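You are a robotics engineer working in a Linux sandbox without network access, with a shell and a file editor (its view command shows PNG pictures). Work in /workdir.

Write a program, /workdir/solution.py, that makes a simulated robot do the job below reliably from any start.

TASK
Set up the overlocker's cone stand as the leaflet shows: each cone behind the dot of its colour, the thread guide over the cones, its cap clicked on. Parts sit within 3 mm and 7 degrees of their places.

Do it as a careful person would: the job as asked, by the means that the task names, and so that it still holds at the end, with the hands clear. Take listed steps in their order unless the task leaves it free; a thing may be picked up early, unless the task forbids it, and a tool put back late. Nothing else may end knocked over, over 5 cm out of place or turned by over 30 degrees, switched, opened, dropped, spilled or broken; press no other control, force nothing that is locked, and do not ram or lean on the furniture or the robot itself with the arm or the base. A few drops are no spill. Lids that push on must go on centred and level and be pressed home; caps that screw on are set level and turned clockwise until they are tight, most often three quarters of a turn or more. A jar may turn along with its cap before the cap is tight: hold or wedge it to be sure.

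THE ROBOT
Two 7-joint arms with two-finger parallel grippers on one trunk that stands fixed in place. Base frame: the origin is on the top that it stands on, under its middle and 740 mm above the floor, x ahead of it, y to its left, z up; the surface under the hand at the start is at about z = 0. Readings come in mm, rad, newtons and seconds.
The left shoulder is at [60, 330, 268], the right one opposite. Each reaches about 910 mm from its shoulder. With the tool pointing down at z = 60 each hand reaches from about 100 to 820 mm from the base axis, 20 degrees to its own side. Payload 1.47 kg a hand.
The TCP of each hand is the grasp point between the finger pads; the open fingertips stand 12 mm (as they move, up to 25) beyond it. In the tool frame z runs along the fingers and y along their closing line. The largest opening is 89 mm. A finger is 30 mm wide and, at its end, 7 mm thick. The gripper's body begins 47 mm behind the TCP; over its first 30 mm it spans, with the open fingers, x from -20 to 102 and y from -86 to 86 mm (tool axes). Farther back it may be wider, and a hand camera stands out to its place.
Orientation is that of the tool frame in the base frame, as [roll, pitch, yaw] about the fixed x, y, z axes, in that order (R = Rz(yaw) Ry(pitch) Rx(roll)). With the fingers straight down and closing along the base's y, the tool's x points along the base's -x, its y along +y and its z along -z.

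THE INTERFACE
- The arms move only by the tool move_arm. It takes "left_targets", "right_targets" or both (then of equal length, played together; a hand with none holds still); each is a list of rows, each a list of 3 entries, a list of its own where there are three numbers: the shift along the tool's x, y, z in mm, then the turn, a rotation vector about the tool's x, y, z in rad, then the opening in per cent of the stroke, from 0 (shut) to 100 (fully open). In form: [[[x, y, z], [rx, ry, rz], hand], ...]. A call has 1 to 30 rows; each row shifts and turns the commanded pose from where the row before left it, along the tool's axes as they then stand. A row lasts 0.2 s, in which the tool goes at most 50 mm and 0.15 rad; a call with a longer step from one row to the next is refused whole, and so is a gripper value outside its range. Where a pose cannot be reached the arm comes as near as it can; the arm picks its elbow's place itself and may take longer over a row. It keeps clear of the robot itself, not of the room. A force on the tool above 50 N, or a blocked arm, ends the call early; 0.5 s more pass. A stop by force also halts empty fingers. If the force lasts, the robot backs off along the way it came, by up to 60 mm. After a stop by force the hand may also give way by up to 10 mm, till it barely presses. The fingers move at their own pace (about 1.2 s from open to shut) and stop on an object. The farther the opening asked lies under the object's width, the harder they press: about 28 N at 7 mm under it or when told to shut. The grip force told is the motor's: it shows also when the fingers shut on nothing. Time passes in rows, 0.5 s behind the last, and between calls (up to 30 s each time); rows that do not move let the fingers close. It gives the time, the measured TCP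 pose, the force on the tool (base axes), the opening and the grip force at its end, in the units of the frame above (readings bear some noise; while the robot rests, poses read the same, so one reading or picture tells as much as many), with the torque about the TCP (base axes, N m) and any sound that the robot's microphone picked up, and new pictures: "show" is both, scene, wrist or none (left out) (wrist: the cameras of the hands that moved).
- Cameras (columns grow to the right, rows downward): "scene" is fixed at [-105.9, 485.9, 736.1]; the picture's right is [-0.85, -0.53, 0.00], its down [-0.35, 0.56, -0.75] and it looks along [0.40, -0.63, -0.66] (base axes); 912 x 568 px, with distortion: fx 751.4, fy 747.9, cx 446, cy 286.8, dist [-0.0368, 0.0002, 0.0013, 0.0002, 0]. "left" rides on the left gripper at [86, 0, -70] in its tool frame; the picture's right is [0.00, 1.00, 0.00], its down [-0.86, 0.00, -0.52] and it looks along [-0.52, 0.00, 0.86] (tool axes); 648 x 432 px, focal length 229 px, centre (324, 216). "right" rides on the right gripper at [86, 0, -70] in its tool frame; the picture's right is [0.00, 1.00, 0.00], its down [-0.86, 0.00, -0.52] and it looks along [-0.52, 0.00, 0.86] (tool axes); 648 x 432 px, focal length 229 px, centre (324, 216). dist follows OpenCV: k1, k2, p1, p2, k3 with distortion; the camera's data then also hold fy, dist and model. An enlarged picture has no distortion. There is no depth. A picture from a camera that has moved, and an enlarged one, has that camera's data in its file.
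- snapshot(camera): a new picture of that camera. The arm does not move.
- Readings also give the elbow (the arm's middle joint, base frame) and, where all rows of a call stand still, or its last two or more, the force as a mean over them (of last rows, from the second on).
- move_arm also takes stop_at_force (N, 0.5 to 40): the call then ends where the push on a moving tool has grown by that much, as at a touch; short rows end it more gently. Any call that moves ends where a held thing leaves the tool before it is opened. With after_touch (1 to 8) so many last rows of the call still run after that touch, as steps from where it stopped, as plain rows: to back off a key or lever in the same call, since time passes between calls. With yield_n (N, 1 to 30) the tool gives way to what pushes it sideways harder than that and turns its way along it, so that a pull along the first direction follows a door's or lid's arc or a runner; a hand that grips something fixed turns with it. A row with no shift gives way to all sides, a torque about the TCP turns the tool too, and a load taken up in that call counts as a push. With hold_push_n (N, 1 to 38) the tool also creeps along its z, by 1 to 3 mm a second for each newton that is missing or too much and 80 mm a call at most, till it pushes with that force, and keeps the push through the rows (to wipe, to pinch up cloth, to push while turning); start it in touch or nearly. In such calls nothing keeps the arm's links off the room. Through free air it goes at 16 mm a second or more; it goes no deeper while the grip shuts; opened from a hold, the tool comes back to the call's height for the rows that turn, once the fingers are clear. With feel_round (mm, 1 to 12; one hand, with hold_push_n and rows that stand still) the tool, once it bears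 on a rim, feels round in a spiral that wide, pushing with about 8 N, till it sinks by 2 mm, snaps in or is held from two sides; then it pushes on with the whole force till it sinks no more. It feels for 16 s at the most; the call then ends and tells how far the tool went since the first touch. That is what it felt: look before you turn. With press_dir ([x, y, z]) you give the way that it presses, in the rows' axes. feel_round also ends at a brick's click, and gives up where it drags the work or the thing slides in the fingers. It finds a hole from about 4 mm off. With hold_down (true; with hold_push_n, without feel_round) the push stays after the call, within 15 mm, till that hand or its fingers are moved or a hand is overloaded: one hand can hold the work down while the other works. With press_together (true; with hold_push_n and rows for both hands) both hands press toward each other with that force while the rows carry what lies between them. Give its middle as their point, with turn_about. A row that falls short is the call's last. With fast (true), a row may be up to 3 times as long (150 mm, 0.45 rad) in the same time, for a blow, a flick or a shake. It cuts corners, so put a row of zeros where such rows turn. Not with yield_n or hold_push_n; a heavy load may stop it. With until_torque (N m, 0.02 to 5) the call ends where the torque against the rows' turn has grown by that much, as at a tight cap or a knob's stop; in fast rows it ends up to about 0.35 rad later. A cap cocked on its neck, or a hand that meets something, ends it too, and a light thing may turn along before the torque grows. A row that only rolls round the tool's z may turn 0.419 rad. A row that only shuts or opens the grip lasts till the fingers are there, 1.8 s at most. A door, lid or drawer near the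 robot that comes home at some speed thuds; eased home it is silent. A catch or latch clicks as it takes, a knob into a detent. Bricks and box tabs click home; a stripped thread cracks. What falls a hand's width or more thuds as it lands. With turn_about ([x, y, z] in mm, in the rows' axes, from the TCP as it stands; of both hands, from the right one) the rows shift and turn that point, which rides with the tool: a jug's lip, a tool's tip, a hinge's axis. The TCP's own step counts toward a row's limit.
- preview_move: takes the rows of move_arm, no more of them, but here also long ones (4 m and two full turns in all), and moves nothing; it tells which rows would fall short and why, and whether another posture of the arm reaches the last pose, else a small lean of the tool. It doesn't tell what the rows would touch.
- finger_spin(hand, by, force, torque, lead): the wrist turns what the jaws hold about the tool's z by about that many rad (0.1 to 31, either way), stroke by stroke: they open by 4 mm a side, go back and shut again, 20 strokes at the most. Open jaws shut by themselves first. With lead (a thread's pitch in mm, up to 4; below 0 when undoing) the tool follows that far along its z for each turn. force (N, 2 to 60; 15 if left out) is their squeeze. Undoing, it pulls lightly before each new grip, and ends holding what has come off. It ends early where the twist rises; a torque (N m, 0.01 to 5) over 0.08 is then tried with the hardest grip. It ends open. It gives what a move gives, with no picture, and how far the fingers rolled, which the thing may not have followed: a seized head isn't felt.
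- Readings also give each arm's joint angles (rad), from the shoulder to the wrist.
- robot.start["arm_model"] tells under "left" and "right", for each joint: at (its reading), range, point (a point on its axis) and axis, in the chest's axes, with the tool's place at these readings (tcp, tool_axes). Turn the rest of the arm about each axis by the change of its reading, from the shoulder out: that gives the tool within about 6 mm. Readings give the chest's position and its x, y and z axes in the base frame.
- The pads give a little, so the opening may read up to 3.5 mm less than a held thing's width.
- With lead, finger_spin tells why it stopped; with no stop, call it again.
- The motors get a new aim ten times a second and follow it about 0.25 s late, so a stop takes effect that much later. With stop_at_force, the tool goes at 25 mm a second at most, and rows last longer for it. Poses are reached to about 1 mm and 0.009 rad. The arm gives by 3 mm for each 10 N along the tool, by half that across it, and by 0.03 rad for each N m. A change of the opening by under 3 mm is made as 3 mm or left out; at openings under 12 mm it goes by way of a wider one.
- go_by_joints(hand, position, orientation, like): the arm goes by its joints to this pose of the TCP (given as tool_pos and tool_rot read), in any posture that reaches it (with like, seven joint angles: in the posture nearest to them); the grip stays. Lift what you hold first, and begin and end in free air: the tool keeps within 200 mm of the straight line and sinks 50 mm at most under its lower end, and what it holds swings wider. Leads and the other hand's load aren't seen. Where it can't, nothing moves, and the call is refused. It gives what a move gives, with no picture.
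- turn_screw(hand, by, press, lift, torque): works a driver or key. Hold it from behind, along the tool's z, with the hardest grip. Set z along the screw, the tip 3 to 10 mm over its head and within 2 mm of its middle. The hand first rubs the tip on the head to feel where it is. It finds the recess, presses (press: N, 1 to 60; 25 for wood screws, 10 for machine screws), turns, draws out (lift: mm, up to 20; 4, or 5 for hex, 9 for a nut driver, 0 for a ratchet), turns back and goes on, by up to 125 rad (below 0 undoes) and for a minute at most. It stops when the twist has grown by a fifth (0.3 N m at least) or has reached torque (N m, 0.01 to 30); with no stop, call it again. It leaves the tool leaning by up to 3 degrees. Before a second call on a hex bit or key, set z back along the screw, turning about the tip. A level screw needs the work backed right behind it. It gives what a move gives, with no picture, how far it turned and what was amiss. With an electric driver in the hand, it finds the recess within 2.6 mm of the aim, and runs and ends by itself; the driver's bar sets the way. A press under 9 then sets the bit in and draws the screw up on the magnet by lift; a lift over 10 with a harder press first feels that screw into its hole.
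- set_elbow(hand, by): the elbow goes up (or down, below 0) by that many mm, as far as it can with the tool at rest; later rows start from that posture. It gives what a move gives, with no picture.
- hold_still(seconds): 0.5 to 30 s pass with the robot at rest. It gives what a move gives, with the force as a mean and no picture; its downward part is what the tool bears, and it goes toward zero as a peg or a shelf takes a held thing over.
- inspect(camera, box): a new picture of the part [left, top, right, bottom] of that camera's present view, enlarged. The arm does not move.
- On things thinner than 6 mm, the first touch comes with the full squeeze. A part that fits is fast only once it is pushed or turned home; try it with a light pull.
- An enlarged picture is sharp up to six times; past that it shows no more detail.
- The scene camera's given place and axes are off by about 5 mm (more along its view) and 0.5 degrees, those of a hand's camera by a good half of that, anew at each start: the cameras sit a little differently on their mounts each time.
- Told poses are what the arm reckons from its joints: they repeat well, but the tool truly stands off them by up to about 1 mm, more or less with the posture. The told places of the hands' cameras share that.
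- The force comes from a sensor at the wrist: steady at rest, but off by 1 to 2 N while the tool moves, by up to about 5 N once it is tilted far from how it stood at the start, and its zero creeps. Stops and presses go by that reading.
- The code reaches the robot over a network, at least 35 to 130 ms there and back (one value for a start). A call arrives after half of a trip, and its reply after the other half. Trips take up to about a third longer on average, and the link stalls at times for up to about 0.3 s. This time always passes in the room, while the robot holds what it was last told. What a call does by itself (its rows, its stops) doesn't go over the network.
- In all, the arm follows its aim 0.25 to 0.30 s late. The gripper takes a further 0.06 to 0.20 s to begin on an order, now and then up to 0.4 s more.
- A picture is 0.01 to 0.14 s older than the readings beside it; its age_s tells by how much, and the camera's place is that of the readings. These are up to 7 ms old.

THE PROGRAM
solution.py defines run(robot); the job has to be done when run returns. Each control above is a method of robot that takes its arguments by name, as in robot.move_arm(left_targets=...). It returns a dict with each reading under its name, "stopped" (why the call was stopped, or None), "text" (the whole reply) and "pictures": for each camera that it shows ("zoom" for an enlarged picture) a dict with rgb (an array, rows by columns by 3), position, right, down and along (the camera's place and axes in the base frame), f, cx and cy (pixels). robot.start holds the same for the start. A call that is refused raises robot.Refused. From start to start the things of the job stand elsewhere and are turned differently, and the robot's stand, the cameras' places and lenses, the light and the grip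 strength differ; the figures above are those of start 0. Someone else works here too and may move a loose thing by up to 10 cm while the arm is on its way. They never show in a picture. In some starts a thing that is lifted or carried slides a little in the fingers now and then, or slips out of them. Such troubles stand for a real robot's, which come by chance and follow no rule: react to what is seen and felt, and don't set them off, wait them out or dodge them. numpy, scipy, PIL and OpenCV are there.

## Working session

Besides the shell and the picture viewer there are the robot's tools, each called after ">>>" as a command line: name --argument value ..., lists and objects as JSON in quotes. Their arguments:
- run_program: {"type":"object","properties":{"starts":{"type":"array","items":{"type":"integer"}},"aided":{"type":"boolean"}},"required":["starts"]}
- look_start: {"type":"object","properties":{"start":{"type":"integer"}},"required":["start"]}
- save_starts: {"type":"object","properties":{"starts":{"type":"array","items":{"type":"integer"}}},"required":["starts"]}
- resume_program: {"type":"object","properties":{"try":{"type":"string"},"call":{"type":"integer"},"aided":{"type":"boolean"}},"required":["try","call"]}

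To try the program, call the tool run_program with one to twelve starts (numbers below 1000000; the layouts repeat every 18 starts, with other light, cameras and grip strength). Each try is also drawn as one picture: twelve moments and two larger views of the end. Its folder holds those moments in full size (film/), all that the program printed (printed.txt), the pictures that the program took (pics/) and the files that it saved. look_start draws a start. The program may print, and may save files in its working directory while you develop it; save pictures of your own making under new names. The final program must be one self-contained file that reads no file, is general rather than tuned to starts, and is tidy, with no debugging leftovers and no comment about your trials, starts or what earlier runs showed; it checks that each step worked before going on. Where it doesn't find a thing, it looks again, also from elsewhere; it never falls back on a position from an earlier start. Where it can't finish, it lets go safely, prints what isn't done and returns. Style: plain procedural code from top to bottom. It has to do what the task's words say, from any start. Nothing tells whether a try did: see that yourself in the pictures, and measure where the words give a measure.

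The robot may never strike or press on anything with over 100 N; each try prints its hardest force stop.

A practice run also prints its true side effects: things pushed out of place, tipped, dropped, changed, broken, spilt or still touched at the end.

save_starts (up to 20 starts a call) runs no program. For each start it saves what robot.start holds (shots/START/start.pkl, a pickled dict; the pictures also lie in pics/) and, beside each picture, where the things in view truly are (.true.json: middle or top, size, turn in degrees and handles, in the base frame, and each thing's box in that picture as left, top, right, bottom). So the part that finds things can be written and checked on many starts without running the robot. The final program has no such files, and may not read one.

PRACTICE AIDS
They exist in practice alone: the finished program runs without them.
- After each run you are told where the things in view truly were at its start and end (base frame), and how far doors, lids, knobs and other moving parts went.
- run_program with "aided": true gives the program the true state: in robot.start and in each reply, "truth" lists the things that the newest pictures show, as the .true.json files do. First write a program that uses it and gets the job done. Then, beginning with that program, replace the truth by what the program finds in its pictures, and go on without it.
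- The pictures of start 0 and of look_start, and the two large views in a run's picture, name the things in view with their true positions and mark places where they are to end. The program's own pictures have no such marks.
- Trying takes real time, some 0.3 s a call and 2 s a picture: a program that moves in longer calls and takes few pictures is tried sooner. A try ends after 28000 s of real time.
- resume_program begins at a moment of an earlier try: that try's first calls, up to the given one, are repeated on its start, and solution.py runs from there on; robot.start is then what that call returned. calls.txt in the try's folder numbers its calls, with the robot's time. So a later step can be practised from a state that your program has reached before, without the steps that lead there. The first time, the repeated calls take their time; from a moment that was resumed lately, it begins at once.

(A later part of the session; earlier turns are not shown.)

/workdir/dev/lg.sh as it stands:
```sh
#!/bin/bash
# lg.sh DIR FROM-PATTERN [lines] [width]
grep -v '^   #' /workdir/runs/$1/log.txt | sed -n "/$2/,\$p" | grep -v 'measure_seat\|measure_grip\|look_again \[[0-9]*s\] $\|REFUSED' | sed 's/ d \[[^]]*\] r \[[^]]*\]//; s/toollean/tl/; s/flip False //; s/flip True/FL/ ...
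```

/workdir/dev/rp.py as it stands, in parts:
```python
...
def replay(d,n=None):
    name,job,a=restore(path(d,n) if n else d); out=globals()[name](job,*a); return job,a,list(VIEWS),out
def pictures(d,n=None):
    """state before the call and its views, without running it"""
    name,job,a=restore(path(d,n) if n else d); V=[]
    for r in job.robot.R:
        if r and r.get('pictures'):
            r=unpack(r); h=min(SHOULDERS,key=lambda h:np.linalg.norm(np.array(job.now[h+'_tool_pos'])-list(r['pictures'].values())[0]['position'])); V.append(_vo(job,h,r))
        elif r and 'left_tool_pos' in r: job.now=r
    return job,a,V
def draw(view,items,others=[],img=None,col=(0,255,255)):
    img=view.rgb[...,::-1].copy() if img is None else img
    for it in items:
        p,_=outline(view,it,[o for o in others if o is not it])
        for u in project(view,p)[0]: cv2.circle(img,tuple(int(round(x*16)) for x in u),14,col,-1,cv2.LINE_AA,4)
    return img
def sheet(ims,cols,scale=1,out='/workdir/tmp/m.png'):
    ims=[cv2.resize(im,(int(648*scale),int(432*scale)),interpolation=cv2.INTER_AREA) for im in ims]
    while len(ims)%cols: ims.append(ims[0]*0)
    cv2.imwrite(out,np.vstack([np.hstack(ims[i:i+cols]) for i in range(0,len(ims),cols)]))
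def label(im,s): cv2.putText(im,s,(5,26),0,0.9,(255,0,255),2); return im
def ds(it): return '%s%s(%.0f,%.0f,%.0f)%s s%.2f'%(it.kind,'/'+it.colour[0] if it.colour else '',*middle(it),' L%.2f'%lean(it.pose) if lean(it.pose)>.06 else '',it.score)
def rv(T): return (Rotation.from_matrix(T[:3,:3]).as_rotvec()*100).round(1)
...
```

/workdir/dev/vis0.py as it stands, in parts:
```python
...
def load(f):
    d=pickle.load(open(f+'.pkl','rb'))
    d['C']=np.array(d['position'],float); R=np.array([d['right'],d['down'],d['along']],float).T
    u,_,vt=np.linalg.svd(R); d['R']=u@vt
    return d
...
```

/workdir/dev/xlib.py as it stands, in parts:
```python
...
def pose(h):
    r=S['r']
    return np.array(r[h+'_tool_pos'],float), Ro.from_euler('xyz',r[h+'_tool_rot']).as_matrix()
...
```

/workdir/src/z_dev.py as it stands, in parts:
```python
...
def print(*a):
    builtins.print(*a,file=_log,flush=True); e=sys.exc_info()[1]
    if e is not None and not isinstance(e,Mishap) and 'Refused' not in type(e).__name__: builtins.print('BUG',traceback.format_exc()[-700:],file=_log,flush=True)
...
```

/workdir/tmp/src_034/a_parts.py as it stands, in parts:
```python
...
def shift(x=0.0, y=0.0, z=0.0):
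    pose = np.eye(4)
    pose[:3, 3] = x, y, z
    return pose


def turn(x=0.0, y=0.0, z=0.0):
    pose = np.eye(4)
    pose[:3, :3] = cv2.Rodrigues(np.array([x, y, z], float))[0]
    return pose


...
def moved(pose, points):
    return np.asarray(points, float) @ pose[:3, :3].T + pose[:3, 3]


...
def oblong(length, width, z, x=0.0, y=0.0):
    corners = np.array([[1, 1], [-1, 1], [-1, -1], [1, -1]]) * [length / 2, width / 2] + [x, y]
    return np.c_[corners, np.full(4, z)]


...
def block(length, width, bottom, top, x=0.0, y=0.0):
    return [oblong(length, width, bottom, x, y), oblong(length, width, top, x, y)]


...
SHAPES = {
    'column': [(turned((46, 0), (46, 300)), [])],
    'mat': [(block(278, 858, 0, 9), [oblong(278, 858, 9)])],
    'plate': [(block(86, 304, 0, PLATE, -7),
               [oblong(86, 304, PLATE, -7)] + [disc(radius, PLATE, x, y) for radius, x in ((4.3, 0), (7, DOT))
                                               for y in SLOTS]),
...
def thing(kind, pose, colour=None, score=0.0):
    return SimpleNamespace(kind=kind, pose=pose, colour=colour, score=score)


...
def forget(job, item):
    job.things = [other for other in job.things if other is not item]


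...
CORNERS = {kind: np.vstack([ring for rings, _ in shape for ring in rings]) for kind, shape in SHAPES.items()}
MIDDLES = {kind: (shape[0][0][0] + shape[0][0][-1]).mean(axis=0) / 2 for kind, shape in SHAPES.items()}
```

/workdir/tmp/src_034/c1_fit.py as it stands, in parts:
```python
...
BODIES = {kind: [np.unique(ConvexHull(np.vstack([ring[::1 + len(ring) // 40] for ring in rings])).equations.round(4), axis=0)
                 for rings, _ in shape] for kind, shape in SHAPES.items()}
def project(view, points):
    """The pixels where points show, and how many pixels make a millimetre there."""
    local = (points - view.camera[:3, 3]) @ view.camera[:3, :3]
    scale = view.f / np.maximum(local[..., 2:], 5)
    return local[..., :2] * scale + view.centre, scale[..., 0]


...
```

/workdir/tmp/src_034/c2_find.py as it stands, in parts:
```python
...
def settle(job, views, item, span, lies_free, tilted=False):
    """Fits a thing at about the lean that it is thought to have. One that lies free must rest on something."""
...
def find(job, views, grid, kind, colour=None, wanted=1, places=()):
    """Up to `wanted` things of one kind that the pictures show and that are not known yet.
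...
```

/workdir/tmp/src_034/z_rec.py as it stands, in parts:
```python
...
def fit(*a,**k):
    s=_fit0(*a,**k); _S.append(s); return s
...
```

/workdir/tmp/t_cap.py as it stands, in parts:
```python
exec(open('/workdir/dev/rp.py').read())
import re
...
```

View /workdir/tmp/m.png

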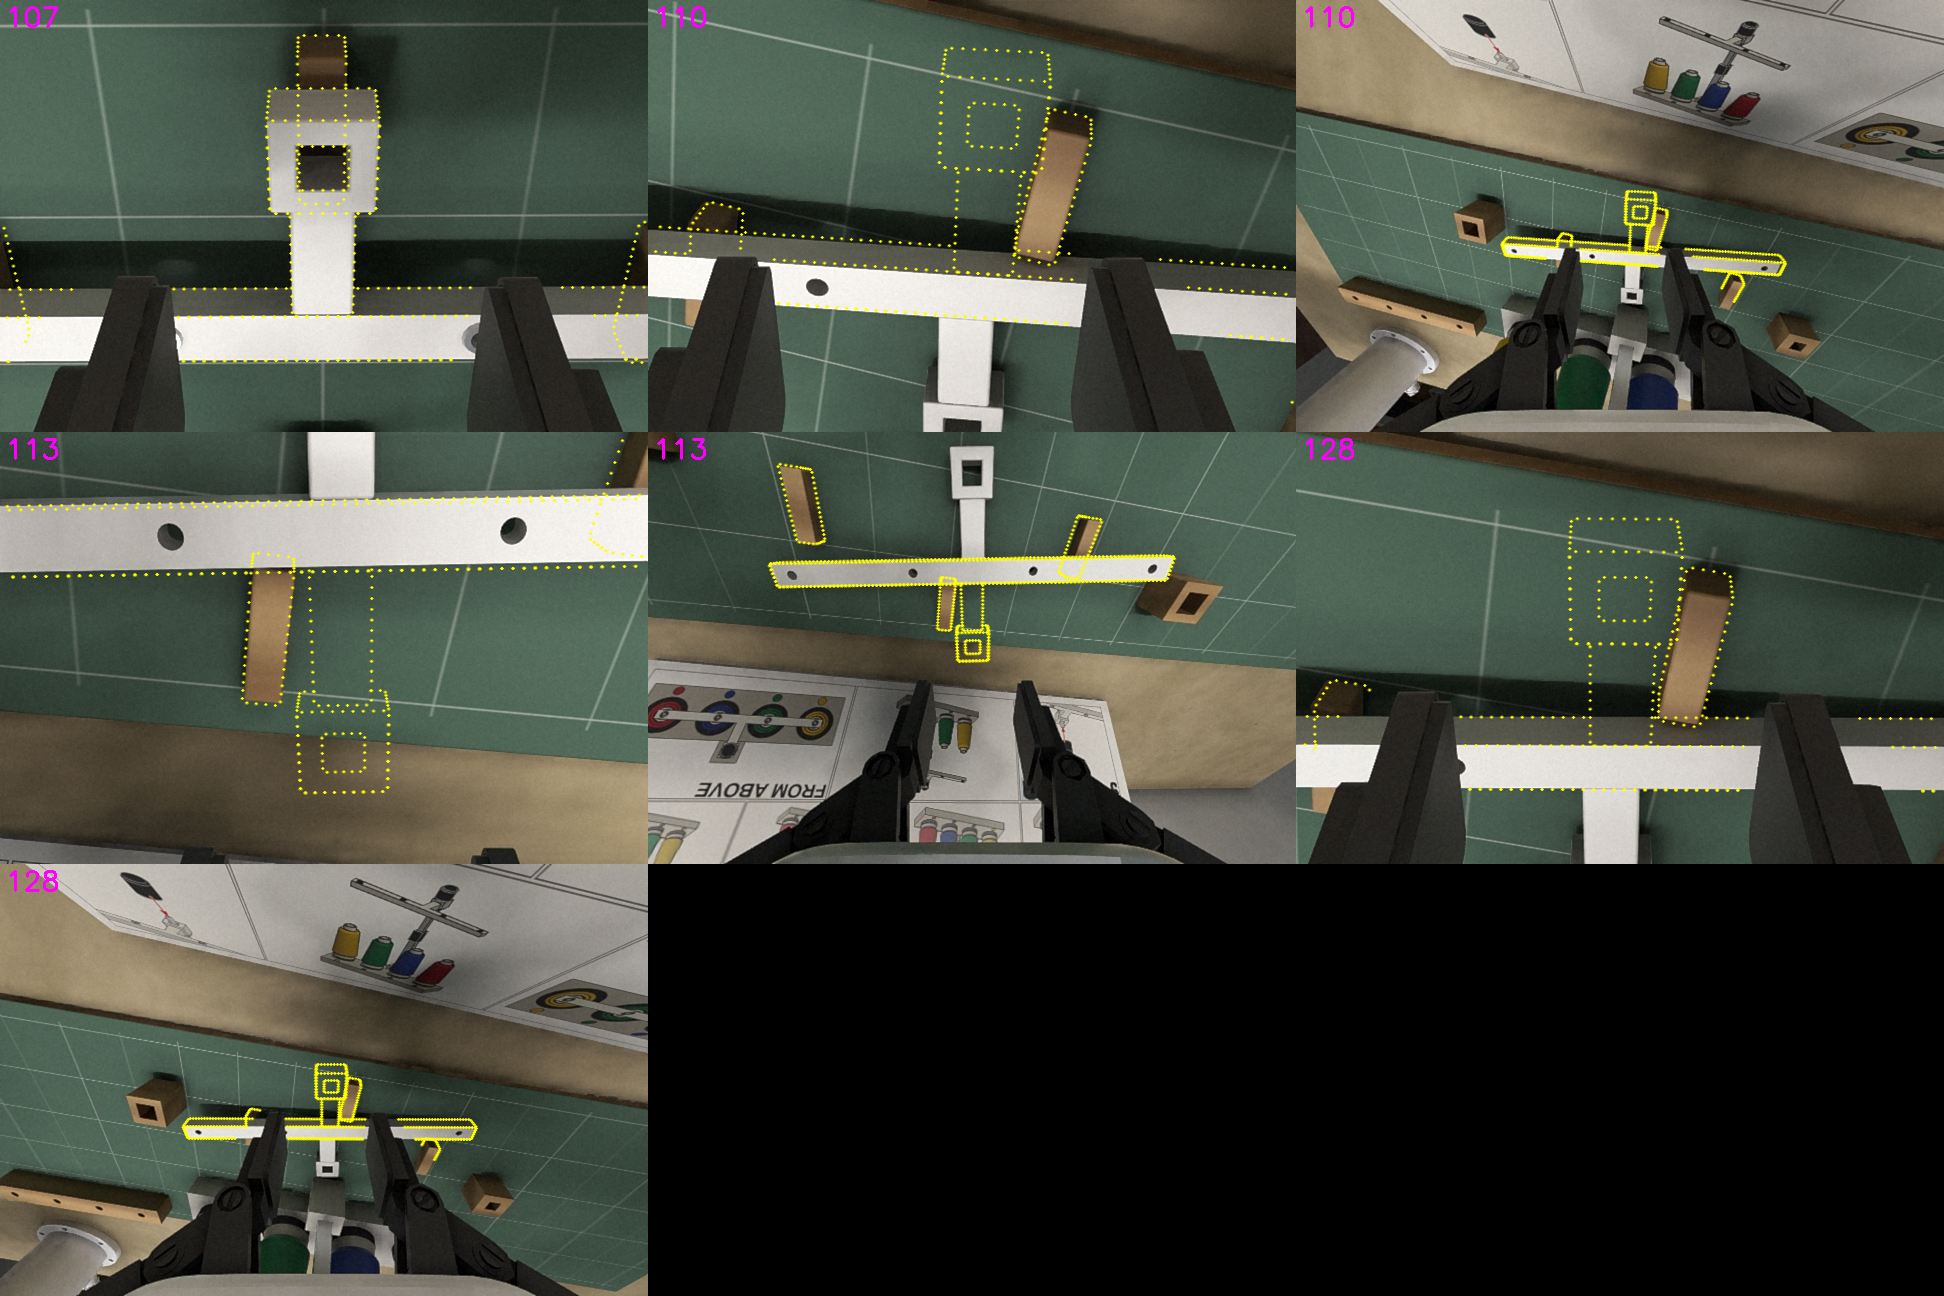

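```bash
cd /workdir; export OMP_NUM_THREADS=1 OPENBLAS_NUM_THREADS=1; grep -c "" runs/03[0-6]*/log.txt | wc -l; for k in pin felt holder cone 'thick mast' 'thin mast' guide cap; do echo "$k: $(cat runs/0{28,29,3[0-6]}*/log.txt 2>/dev/null| grep -c "^$k [0-9]: it slipped")"; done; grep -H -A1 "^guide 1: it slipped" runs/*/log.txt | cut -c1-170; cat > tmp/a.py <<'E'
exec(open('dev/rp.py').read())
ims=[]
for n in (113,120):
    job,a,V,out=replay('036_start178',n)
    it=a[1]; forget(job,it)
    bar=it.pose@shift(*MIDDLES['guide'])
    for name,T in (('same',np.eye(4)),('z',turn(z=np.pi)),('y',turn(y=np.pi)),('x',turn(x=np.pi))):
        t=thing('guide',bar@T@shift(*-MIDDLES['guide']))
        settle(job,V,t,6,True,True); settle(job,V,t,3,True,True)
        print(n,name,ds(t),t.pose[:3,3])
        if name in 'zy':
            im=draw(V[1],[t]); c=project(V[1],t.pose[:3,3])[0].astype(int); x0=np.clip(c[0]-81,0,486); y0=np.clip(c[1]-54,0,324)
            ims.append(label(cv2.resize(im[y0:y0+108,x0:x0+162],(648,432)),f'{n}{name}'))
    ims.append(cv2.resize(V[1].rgb[y0:y0+108,x0:x0+162,::-1],(648,432)))
sheet(ims,3)
E
python tmp/a.py
```

```text
56
pin: 10
felt: 52
holder: 17
cone: 15
thick mast: 3
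thin mast: 5
guide: 3
cap: 3
runs/025_start68/log.txt:guide 1: it slipped out of the fingers
runs/025_start68/log.txt-   #635 914s r m [335.7 -94.8 355.6] F [ 0.2 -0.2 -0.6] w 28.1 0.1    
--
runs/031_start132/log.txt:guide 1: it slipped out of the fingers
runs/031_start132/log.txt-   #500 735s l m [355.4   1.4 356.3] F [ 0.6  0.  -0.2] w 44.0 0.1    
--
runs/036_start173/log.txt:guide 1: it slipped out of the fingers
runs/036_start173/log.txt-   #644 878s l m [437.2 100.6 242.1] F [0.4 0.6 0.2] w 28.0 0.1    
--
runs/036_start178/log.txt:guide 1: it slipped out of the fingers
runs/036_start178/log.txt-   #582 787s r m [322.5 -48.2 352.8] F [-0.6  0.1 -0.3] w 27.9 0.0    
113 same guide(409,-41,28) L0.23 s0.00 [458.  -33.2  33.1]
113 z guide(407,-36,28) L0.24 s0.49 [359.7 -42.4  12.3]
113 y guide(406,-37,31) L2.92 s0.57 [356.6 -44.2  25.5]
113 x guide(408,-37,23) L3.01 s0.49 [457.1 -29.6  33.1]
120 same guide(408,-36,23) L0.26 s0.54 [457.4 -28.5  30.4]
120 z guide(405,-36,32) L0.31 s0.58 [359.1 -41.9  13.3]
120 y guide(407,-36,25) L3.01 s0.61 [357.3 -43.8  24.7]
120 x guide(408,-36,23) L2.89 s0.54 [455.  -29.2  39.9]
```

View /workdir/tmp/m.png

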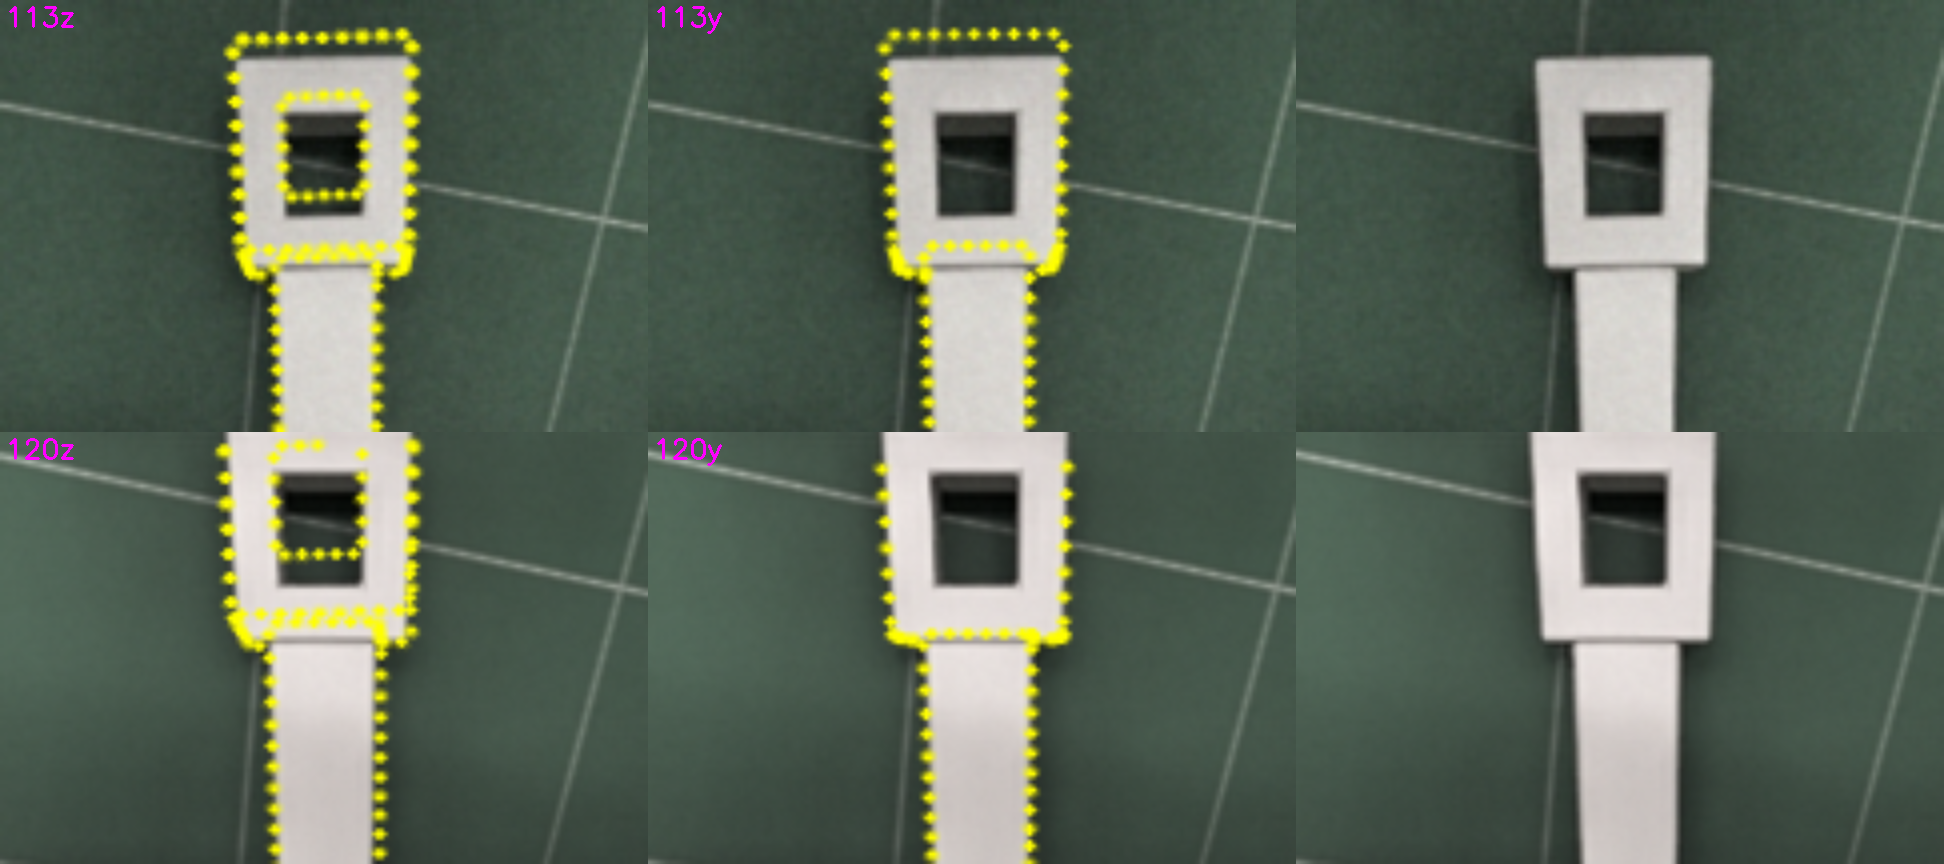

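```bash
cd /workdir; export OMP_NUM_THREADS=1 OPENBLAS_NUM_THREADS=1; dev/lg.sh 036_start173 '== guide' 30 200; python - <<'E'
import json,glob
for f in sorted(glob.glob('shots/*/pics/*scene.true.json'))[:1]:
    d=json.load(open(f))
    for t in (d if isinstance(d,list) else d.get('things',d.values())):
        if 'guide' in str(t) or 'rest' in str(t): print(t)
E
cat > tmp/a.py <<'E'
exec(open('dev/rp.py').read())
ims=[]
for f in sorted(glob.glob('runs/036_start173/v1[1-9]*.pkl'))[4:]:
    n=int(f.split('/')[-1][1:4])
    job,a,V=pictures('036_start173',n)
    for v in V[-3:] if 'around' in f else V[:2]: ims.append(label(v.rgb[...,::-1].copy(),f.split('/')[-1][:-4]))
sheet(ims[:12],3)
E
python tmp/a.py
```

```text
== guide 0 real 1074 cpu 100
 take guide(387,101,26) s0.55 left cost 13 put tl 0.01 pitch 0.00 
 v115 loose [0s] guide(387,102,26) s0.81 True
guide 1: it slipped out of the fingers
 v116 look_around [16s] +guide(486,99,9) L0.49 s0.65
 take guide(486,99,9) L0.49 s0.65 left cost 24 put tl 0.49 pitch 0.00 
 v118 loose [0s] guide(485,99,9) L0.50 s0.69 True
 v121 sits [0s] guide(247,101,244) L0.08 s0.63 True
== cap 0 real 1168 cpu 117
 take cap(405,-341,14) L0.46 s0.49 right cost 14 put tl 0.46 pitch -0.00 
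 v123 loose [1s] cap(405,-342,14) L0.48 s0.68 True
 v124 loose [1s] cap(404,-343,14) L0.48 s0.67 True
 v127 sits [0s] cap(300,100,267) s0.79 True
The cone stand is set up.
```

View /workdir/tmp/m.png

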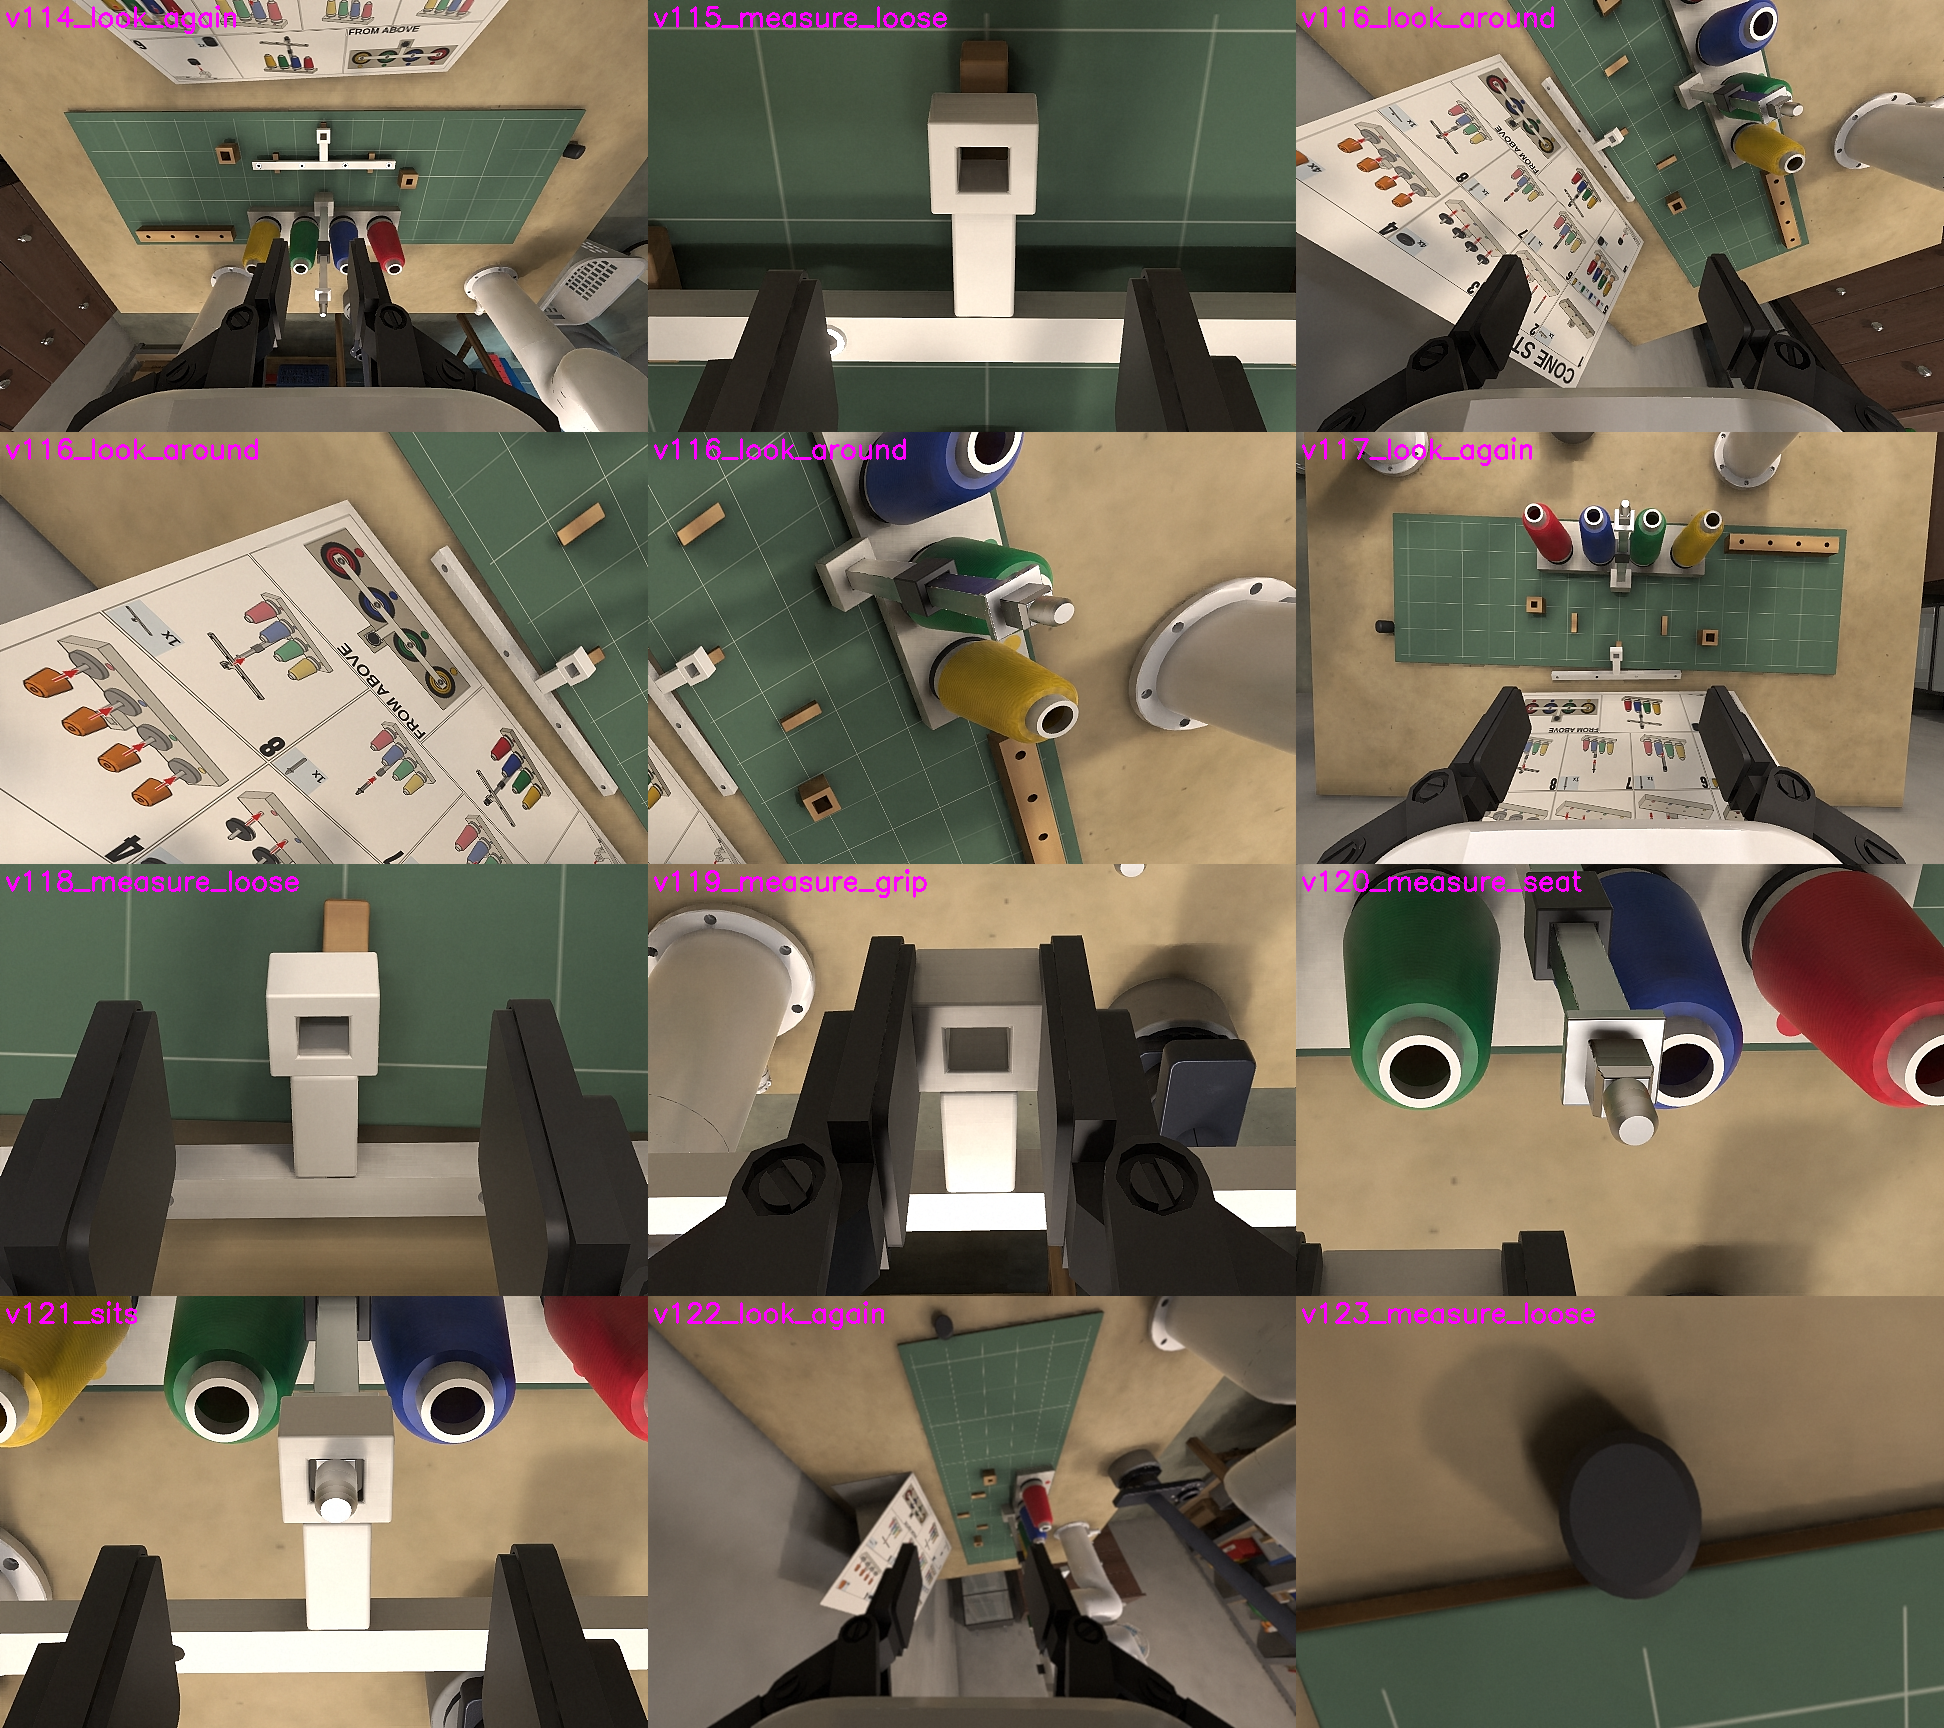

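```bash
cd /workdir; export OMP_NUM_THREADS=1 OPENBLAS_NUM_THREADS=1; ls shots | head -3; ls shots/0/ shots/0/pics; python - <<'E'
import json,glob
for f in sorted(glob.glob('shots/0/**/*.true.json',recursive=True)):
    d=json.load(open(f))
    s=json.dumps(d)
    i=s.find('guide'); print(f, s[max(0,i-30):i+260] if i>=0 else None)
E
grep -n "^ *#\(57[6-9]\|58[0-3]\) " runs/036_start178/log.txt;  grep -n "^ *#\(63[8-9]\|64[0-5]\) " runs/036_start173/log.txt; cat src/z_dev.py
```

```text
0
1
10
shots/0/:
pics
start.pkl

shots/0/pics:
000_left.json
000_left.png
000_left.true.json
000_right.json
000_right.png
000_right.true.json
000_scene.json
000_scene.png
000_scene.true.json
shots/0/pics/000_left.true.json None
shots/0/pics/000_right.true.json None
shots/0/pics/000_scene.true.json None
523:   #576 778s r m [437.  -50.7  47.7] F [-0.5  0.2 -0.2] w 22.1 26.3    
524:   #578 782s r m [437.3 -50.9  76.2] F [-0.6  0.1 -0.9] w 22.1 26.4 [12]   
525:   #580 784s r m [436.8 -51.1 350. ] F [-0.4 -0.1 -1.4] w 22.1 26.5    
526:   #581 786s r J [322.3 -48.  353.6] F [-0.8  0.4  0.5] w 0.0 22.0  [ 0.8 -0.3  0.   2.   0.   1.4  0.8] stopped (right hand): the held thing left the tool; the commanded pose is now the measured {'heard': 'thud', 'stopped (right hand)': 'the held thing left the tool; the commanded pose is now the measured one'}
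528:   #582 787s r m [322.5 -48.2 352.8] F [-0.6  0.1 -0.3] w 27.9 0.0    
529:   #583 789s r m [322.5 -48.2 352.7] F [-0.6  0.  -0.2] w 88.7 0.1    
573:   #638 870s l m [437.1 100.7  47.7] F [0.2 0.4 0.6] w 28.0 0.0 [6]   
574:   #639 871s l m [437.3 100.8  47.9] F [0.4 0.4 0.9] w 22.0 28.0    
575:   #641 875s l m [437.2 100.7  76.7] F [ 0.1  0.7 -0.1] w 22.0 27.8 [12]   
576:   #643 876s l m [437.1 101.  242. ] F [0.2 0.4 0.5] w 0.0 22.4   stopped in row 5 (left hand): the held thing left the tool; the commanded pose is now the  
578:   #644 878s l m [437.2 100.6 242.1] F [0.4 0.6 0.2] w 28.0 0.1    


# ---- dev wrapper
import builtins,traceback,time
_log=open('log.txt','w')
np.set_printoptions(precision=1,suppress=True,linewidth=200)
import sys
def print(*a):
    builtins.print(*a,file=_log,flush=True); e=sys.exc_info()[1]
    if e is not None and not isinstance(e,Mishap) and 'Refused' not in type(e).__name__: builtins.print('BUG',traceback.format_exc()[-700:],file=_log,flush=True)
class _Limit(BaseException): pass
_KNOWN=('time','text','pictures','truth','arm_model','stopped','head pan, tilt')
class _Spy:
    def __init__(s,r): s.r=r; s.n=0; s.start=r.start; s.Refused=r.Refused
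    def __getattr__(s,name):
        def f(**k):
            s.n+=1; h=k.get('hand') or k.get('camera') or ('left' if 'left_targets' in k else 'right')
            try: r=getattr(s.r,name)(**k)
            except s.r.Refused as e: _REP.append(None); print('#%d REFUSED'%s.n,name,str(e)[:200],np.array(k.get('position',0))); raise
            _REP.append(_pack(r))
            if name=='preview_move':
                if 'every row' not in r['text']: print('#%d preview'%s.n,r['text'][:250])
            elif name not in('snapshot','inspect','hold_still'):
                ex={a:b for a,b in r.items() if not a.startswith(('left_','right_','chest','right joints','left joints','stopped in')) and a not in _KNOWN}
                opt={a:b for a,b in k.items() if a in('stop_at_force','hold_push_n','feel_round','yield_n')}
                print('   #%d %.0fs %s %s'%(s.n,r['time'],h[0],'J' if name=='go_by_joints' else 'm'),np.array(r[h+'_tool_pos']),'F',np.array(r[h+'_contact_force']),'w',r[h+'_grip_width'],r[h+'_gripper_force'],list(opt.values()) or '',np.array(r[h+'_joint angles']) if name=='go_by_joints' else '',(r['stopped'] or '')[:90].replace('the force on the tool changed by as much as was asked','touch'),ex or '')
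            return r
        return f
_run,_take,_fit,_carry=run,take,fit_part,carry
def take(job,plan):
    print(' take',_d(plan.item),plan.hand,'cost %.0f'%plan.cost,'flip',plan.take.flipped,'put' if plan.put else 'stop %s L%.1f'%(plan.stop[:3,3],lean(plan.stop)),'toollean %.2f pitch %.2f'%(np.pi-lean(plan.take.tool),np.arctan2(-plan.grip[0,2],-plan.grip[2,2])),'ENDS'*int(abs(plan.grip[2,1])>.9))
    return _take(job,plan)
_DROPS=set(); _drag=drag_out
def drag_out(job,item): print(' DRAG',_d(item)); r=_drag(job,item); print(' dragged',r); return r
def carry(job,plan,pose):
    key=(plan.item.kind,sum(k==plan.item.kind for k,_ in job.fitted))
    for mode in ('way','seat'):
      if key+(mode,) in _DROPS and plan.put:
        _DROPS.discard(key+(mode,)); hand=plan.hand; goal=raised(job,plan.put.tool,hang_of(plan.grip))
        if mode=='way':
            k=_RNG.integers(-1,4)
            try:
                if k>=0: swing(job,hand,arc(hand,job.aim[hand],goal,plan.take.flipped,5)[k],plan.take.flipped)
            except Mishap: pass
            d=unit((goal[:3,3]-job.aim[hand][:3,3])*[1,1,0])*_RNG.uniform(20,90)*(k>=0)+[*_RNG.normal(0,4,2),5]; st=45
        else:
            _carry(job,plan,pose); line(job,hand,shift(*_RNG.normal(0,9,2),-15)@job.aim[hand]); d=[*_RNG.normal(0,2,2),0]; st=.7
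        job.held=None; job.opening[hand]=HANDLING[key[0]].wide
        try: line(job,hand,shift(*d)@job.aim[hand]@turn(0,*_RNG.normal(0,.05,2)),step=st)
        except Mishap: pass
        job.held=plan; print('INJECTED DROP',key,mode,job.aim[hand][:3,3]); raise Mishap('it slipped out of the fingers')
    return _carry(job,plan,pose)
_adv=advance; _TP=[0]; LIMIT=450
def advance(job,slot):
    if job.now['time']-_TP[0]>LIMIT: raise _Limit('DEV TIME LIMIT')
    return _adv(job,slot)
def fit_part(job,kind,slot):
    _TP[0]=job.now['time']
    print('==',kind,slot,'real %.0f cpu %.0f'%(time.time()-_T0,time.process_time()))
    if not INJECT: return _fit(job,kind,slot)
    need={'cone':'holder','holder':'felt','cap':'guide'}.get(kind,RESTS_ON[kind])
    if need!='plate' and (need,slot) not in job.fitted: print('SKIPPED',kind,slot); return True
    try: ok=_fit(job,kind,slot)
    except _Limit: ok=False; print('CRASH',traceback.format_exc()[-400:])
    if not ok: print('FAILED',kind,slot); stand_clear(job); job.held=None
    return True
def run(robot):
    global _RNG
    _RNG=np.random.default_rng(int(robot.start['pictures']['left']['rgb'].sum()))
    if INJECT: _DROPS.update(INJECT(_RNG))
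    try: _run(_Spy(robot))
    except _Limit: print('CRASH limit')
INJECT=None
```

```bash
cd /workdir; cat src/b_motion.py
```

```text
# ---------------------------------------------------------------- moving the arms

SHOULDERS = {'left': np.array([60.0, 330.0, 268.0]), 'right': np.array([60.0, -330.0, 268.0])}
FEET = {'left': (60.0, 330.0), 'right': (60.0, -330.0), 'trunk': (0.0, 0.0)}
COLUMNS = [thing('column', shift(*foot)) for foot in FEET.values()]
OUTWARD = {'left': 1, 'right': -1}
OTHER = {'left': 'right', 'right': 'left'}
UPPER_ARM, FOREARM, WRIST_OFFSET, HAND_LENGTH = 297.7, 351.2, 76.0, 247.0
STROKE = 89.2
BULGES = np.array([[90, 0, -80], [0, 65, -40], [0, -65, -40], [-37, 0, -110]])      # camera, knuckles, back
DOWN = turn(y=np.pi)                        # fingers straight down, closing along the base's y


def fingertips(opening):
    """How far the fingertips stand beyond the TCP."""
    return np.sqrt(55 ** 2 - (opening / 2 - 8.2) ** 2) - 30


def bearing(hand, pose):
    return np.arctan2(pose[1, 3] - SHOULDERS[hand][1], pose[0, 3] - SHOULDERS[hand][0])


def radius(hand, pose):
    return np.linalg.norm(pose[:2, 3] - SHOULDERS[hand][:2])


def around(hand, angle, distance, z, twist):
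    """A downward tool pose given about the arm's own axis; twist 0 has the camera on the inside."""
    return shift(*SHOULDERS[hand][:2], z) @ turn(z=angle) @ shift(distance) @ turn(z=twist) @ DOWN


def posture(hand, tool, flipped):
    """The arm with its elbow up at this tool pose, or None if it is too near a limit there.

    With the wrist flipped over, the hand gets close to the arm's own base but less far out.
    """
    if np.linalg.norm(moved(tool, BULGES)[:, :2] - FEET[hand], axis=1).min() < 97:
        return None
    axis = tool[:3, 2]
    back = tool[:3, 3] - HAND_LENGTH * axis - SHOULDERS[hand]
    forearm = unit(back * [1, 1, 0])
    for _ in range(5):
        wrist = back + (1 if flipped else -1) * WRIST_OFFSET * unit(forearm - forearm @ axis * axis)
        span = np.linalg.norm(wrist)
        if not 172 < span < 632:
            return None
        q1 = np.arctan2(wrist[1], wrist[0])
        q2 = (np.arctan2(np.hypot(*wrist[:2]), wrist[2]) - 0.1773
              - np.arccos((UPPER_ARM ** 2 + span ** 2 - FOREARM ** 2) / (2 * UPPER_ARM * span)))
        q4 = np.arccos((span ** 2 - UPPER_ARM ** 2 - FOREARM ** 2) / (2 * UPPER_ARM * FOREARM)) + 0.4
        frame = (turn(z=q1) @ turn(y=q2 + q4))[:3, :3]
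        forearm = frame[:, 2]
    rest = frame.T @ tool[:3, :3] * [-1, -1, 1]
    mirror = -OUTWARD[hand]
    q5 = mirror * np.arctan2(rest[1, 2], rest[0, 2])
    q6 = np.arccos(np.clip(rest[2, 2], -1, 1))
    q7 = mirror * np.arctan2(rest[2, 1], -rest[2, 0])
    if flipped:
        if not -1.2 < q5 < 0.25 or q6 > 1.6:
            return None
        q5, q6, q7 = min(q5 + np.pi, 2.85), -q6, wrapped(q7 + np.pi)
    if abs(q7) > (2.75 if flipped else 2.85) or abs(q5) > 2.85 or not 0.15 < abs(q6) < 2.6 or abs(q1) > 2.6:
        return None
    return SimpleNamespace(angles=[mirror * q1, q2, 0, q4, q5, q6, q7], span=span,
                           wrist=wrist + SHOULDERS[hand], forearm=forearm)


def tool_pose(job, hand):
    pose = shift(*job.now[hand + '_tool_pos'])
    pose[:3, :3] = Rotation.from_euler('xyz', job.now[hand + '_tool_rot']).as_matrix()
    return pose


def command(job, hand, control, /, **arguments):
    """Runs one control that moves an arm, and returns why it stopped early ('' if it did not)."""
    job.now = control(**arguments)
    stopped = job.now['stopped'] or ''
    job.heard += ' ' + str(job.now.get('heard', ''))
    job.aim[hand] = tool_pose(job, hand)
    if 'left the tool' in stopped and job.held:
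        raise Mishap('it slipped out of the fingers')
    if 'out of reach' in job.now['text']:
        raise Mishap(f'the {hand} arm fell short')
    return stopped


def rows_to(job, hand, goal, step):
    """Equal rows that lead straight from the commanded pose to the goal."""
    start = job.aim[hand]
    way = start[:3, :3].T @ (goal[:3, 3] - start[:3, 3])
    spin = Rotation.from_matrix(start[:3, :3].T @ goal[:3, :3]).as_rotvec()
    count = 1 + int(max(np.linalg.norm(way) / step, np.linalg.norm(spin) / 0.14))
    return [[(turn(*spin * i / count)[:3, :3].T @ way / count).tolist(), (spin / count).tolist(),
             min(100.0, job.opening[hand] / STROKE * 100)] for i in range(count)]


def line(job, hand, goal, step=None, touch=None):
    """Moves straight to the goal, briskly only upward. With `touch` (N) it ends at a contact, and then returns True."""
    start = job.aim[hand]
    rows = rows_to(job, hand, goal, step or (45 if goal[2, 3] > start[2, 3] + 10 else 20))
    guard = {'stop_at_force': touch} if touch else {}
    for first in range(0, len(rows), 30):
        stopped = command(job, hand, job.robot.move_arm, **{hand + '_targets': rows[first:first + 30]}, **guard)
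        if stopped and not touch:
            raise Mishap('the hand met something on its way')
        if stopped:
            if "row's line" in stopped:
                way = unit(goal[:3, 3] - start[:3, 3])
                reached = start[:3, 3] + way * ((job.aim[hand][:3, 3] - start[:3, 3]) @ way)
                job.aim[hand] = shift(*reached - goal[:3, 3]) @ goal
            return True
    if np.linalg.norm(job.aim[hand][:3, 3] - goal[:3, 3]) < 2.5:
        job.aim[hand] = goal
    return False


def in_reach(job, hand, goal):
    rows = rows_to(job, hand, goal, 45)
    return 'every row is in reach' in job.robot.preview_move(**{hand + '_targets': rows})['text']


def set_fingers(job, hand, opening):
    aim = job.aim[hand]
    job.opening[hand] = opening
    for _ in range(2):
        stopped = command(job, hand, job.robot.move_arm, **{hand + '_targets': rows_to(job, hand, job.aim[hand], 1)})
        if 'left the tool' not in stopped:
            break
    job.aim[hand] = aim


def press(job, hand, seat, force, seconds=1.2, **options):
    """Pushes down along a seat's axis."""
    rows = rows_to(job, hand, job.aim[hand], 1) * round(seconds / 0.2)
    way = -seat[:3, 2] @ job.aim[hand][:3, :3]
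    if way[2] < 0.98:
        options['press_dir'] = way.tolist()
    command(job, hand, job.robot.move_arm, **{hand + '_targets': rows}, hold_push_n=force, **options)


def arc(hand, start, goal, flipped, count):
    """Poses on the way round the arm's own axis, with the wrist rolling through its free range."""
    ends = []
    for pose in (start, goal):
        twist = heading(pose) - bearing(hand, pose)
        place = [bearing(hand, pose), radius(hand, pose), pose[2, 3], wrapped(twist) if flipped else twist % (2 * np.pi)]
        slant = inverse(around(hand, *place)) @ pose
        ends.append(np.r_[place, Rotation.from_matrix(slant[:3, :3]).as_rotvec()])
    return [around(hand, *place[:4]) @ turn(*place[4:]) for place in np.linspace(*ends, count + 1)[1:]]


def by_joints(job, hand, goal, flipped):
    """Goes to a pose by the joints, which also puts the elbow back up. Returns False if it cannot."""
    arm = posture(hand, goal, flipped)
    if arm is None:
        return False
    try:
        stopped = command(job, hand, job.robot.go_by_joints, hand=hand, position=goal[:3, 3].tolist(),
                          orientation=Rotation.from_matrix(goal[:3, :3]).as_euler('xyz').tolist(),
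                          like=[float(angle) for angle in arm.angles])
    except job.robot.Refused:
        return False
    if stopped:
        raise Mishap('the arm met something on its way')
    job.aim[hand] = goal
    return True


def leaning(hand, pose):
    """The pose leant sideways, which takes a flipped wrist off its limit."""
    angle = bearing(hand, pose)
    place = shift(*pose[:3, 3])
    return place @ turn(*0.2 * OUTWARD[hand] * np.array([np.cos(angle), np.sin(angle), 0])) @ inverse(place) @ pose


def swing(job, hand, goal, flipped):
    """Goes to a pose through free air: by the joints, or else in short legs, some of them by rows."""
    legs = 1 + int(abs(bearing(hand, goal) - bearing(hand, job.aim[hand])) / 1.4)
    if all(by_joints(job, hand, pose, flipped) for pose in arc(hand, job.aim[hand], goal, flipped, legs)):
        return
    way = arc(hand, job.aim[hand], goal, flipped, 3)
    if flipped and is_flipped(job, hand):
        way = [leaning(hand, pose) for pose in [job.aim[hand]] + way] + [goal]
    for pose in way:
        if not by_joints(job, hand, pose, flipped):
            if flipped == is_flipped(job, hand) and in_reach(job, hand, pose):
                line(job, hand, pose)
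            elif pose is way[-1]:
                raise Mishap(f'the {hand} arm cannot go there')


def is_flipped(job, hand):
    return job.now[hand + '_joint angles'][5] < 0


def raised(job, tool, hang=25.0):
    """The tool lifted till what hangs under it passes over everything."""
    return shift(z=job.tallest + 55 + hang - tool[2, 3]) @ tool


def rise(job, hand, hang=25.0):
    """Lifts the hand straight up, or aslant where the arm cannot."""
    high = raised(job, job.aim[hand], hang)
    if high[2, 3] > job.aim[hand][2, 3] + 5:
        outward = unit(high[:2, 3] - FEET[hand])
        goals = (shift(*size * outward) @ high for size in (0, 25, -25, 80, -80))
        line(job, hand, next((goal for goal in goals if in_reach(job, hand, goal)), high))


def sideways(job, hand):
    """The nearer of the two twists that suit the wrist both ways round."""
    twist = wrapped(heading(job.aim[hand]) - bearing(hand, job.aim[hand]))
    return np.pi / 2 if twist > 0 else -np.pi / 2


def park(job, hand):
    swing(job, hand, around(hand, 1.3 * OUTWARD[hand], 450, 330, sideways(job, hand)), is_flipped(job, hand))


def travel(job, hand, goal, flipped):
    """Brings a raised hand to another raised pose, after the other arm has made way."""
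    for other in job.at_work - {hand}:
        park(job, other)
    job.at_work = {hand}
    if flipped != is_flipped(job, hand):
        open_air = around(hand, np.clip(bearing(hand, goal), -0.7, 0.7), 330, 370, sideways(job, hand))
        swing(job, hand, open_air, not flipped)
        swing(job, hand, open_air, flipped)
    swing(job, hand, goal, flipped)
```

```bash
cd /workdir; export OMP_NUM_THREADS=1 OPENBLAS_NUM_THREADS=1; cat > tmp/a.py <<'E'
exec(open('dev/rp.py').read())
def setshape(z0,h=10,H=14):
    k='guide'
    SHAPES[k]=[(block(14,248,z0,z0+h,-50),[oblong(14,248,z0+h,-50)]),(block(32,14,z0,z0+h,-27),[]),(block(22,22,0,H),[oblong(22,22,H),oblong(10.4,10.4,H)])]
    BODIES[k]=[np.unique(ConvexHull(np.vstack(r)).equations.round(4),axis=0) for r,_ in SHAPES[k]]
    CORNERS[k]=np.vstack([ring for rings,_ in SHAPES[k] for ring in rings])
cases=[('036_start178',107),('036_start173',115),('036_start173',118)]
for d,n in cases:
    job,a,V,out=replay(d,n); it=a[1]; forget(job,it); p0=it.pose
    for z0 in (0,1,2,3,4):
        setshape(z0); t=thing('guide',p0)
        for _ in range(2): s=fit(V,t,[],t.pose,(1,1,1,.02,.02,.02))
        print(d,n,z0,'%.3f'%s,t.pose[:3,3],rv(t.pose))
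    setshape(0)
ims=[]
for d,n,i in [('036_start178',108,None),('036_start173',116,None)]:
    job,a,V,out=replay(d,n); it=[t for t in job.things if t.kind=='guide'][0]
    for v in V:
        for P in ([-100,0,7] if '178' in d else [0,0,7],):
            c,s=project(v,moved(it.pose,P)); 
            if v.f>300 and 40<c[0]<608 and 40<c[1]<392:
                r=int(45*s); x0=int(np.clip(c[0]-1.5*r,0,648-3*r)); y0=int(np.clip(c[1]-r,0,432-2*r))
                ims.append(cv2.resize(v.rgb[y0:y0+2*r,x0:x0+3*r,::-1],(648,432),interpolation=cv2.INTER_CUBIC))
sheet(ims[:6],3)
E
python tmp/a.py
```

```text
036_start178 107 0 0.804 [437.5 -51.1  20.4] [ 0.2  0.2 -0.2]
036_start178 107 1 0.791 [437.8 -51.1  20.5] [ 0.2 -1.5 -0.2]
036_start178 107 2 0.703 [438.8 -51.1  19.7] [ 0.2  0.3 -0.2]
036_start178 107 3 0.692 [439.2 -51.1  19.4] [ 0.2  0.  -0.2]
036_start178 107 4 0.696 [439.5 -51.1  18.8] [ 0.2 -0.4 -0.2]
036_start173 115 0 0.820 [437.4 101.4  20.3] [-0.1  0.3 -0.1]
036_start173 115 1 0.810 [437.6 101.4  20.2] [-0.1 -1.3 -0.1]
036_start173 115 2 0.780 [437.7 101.4  20.2] [-0.1 -3.2 -0.1]
036_start173 115 3 0.735 [437.9 101.4  19.7] [-0.1 -4.1 -0. ]
036_start173 115 4 0.692 [438.  101.4  19.5] [-0.2 -5.6  0.1]
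036_start173 118 0 0.709 [438.8  96.9  26.4] [ -75.5   -1.5 -301.5]
036_start173 118 1 0.718 [438.6  96.9  26.3] [ -78.    -1.5 -300.9]
036_start173 118 2 0.733 [438.   96.9  26.3] [ -78.8   -1.3 -300.6]
036_start173 118 3 0.741 [437.9  96.9  26.4] [ -81.9   -1.4 -299.8]
036_start173 118 4 0.745 [437.8  96.9  26.4] [ -84.5   -1.4 -299.1]
```

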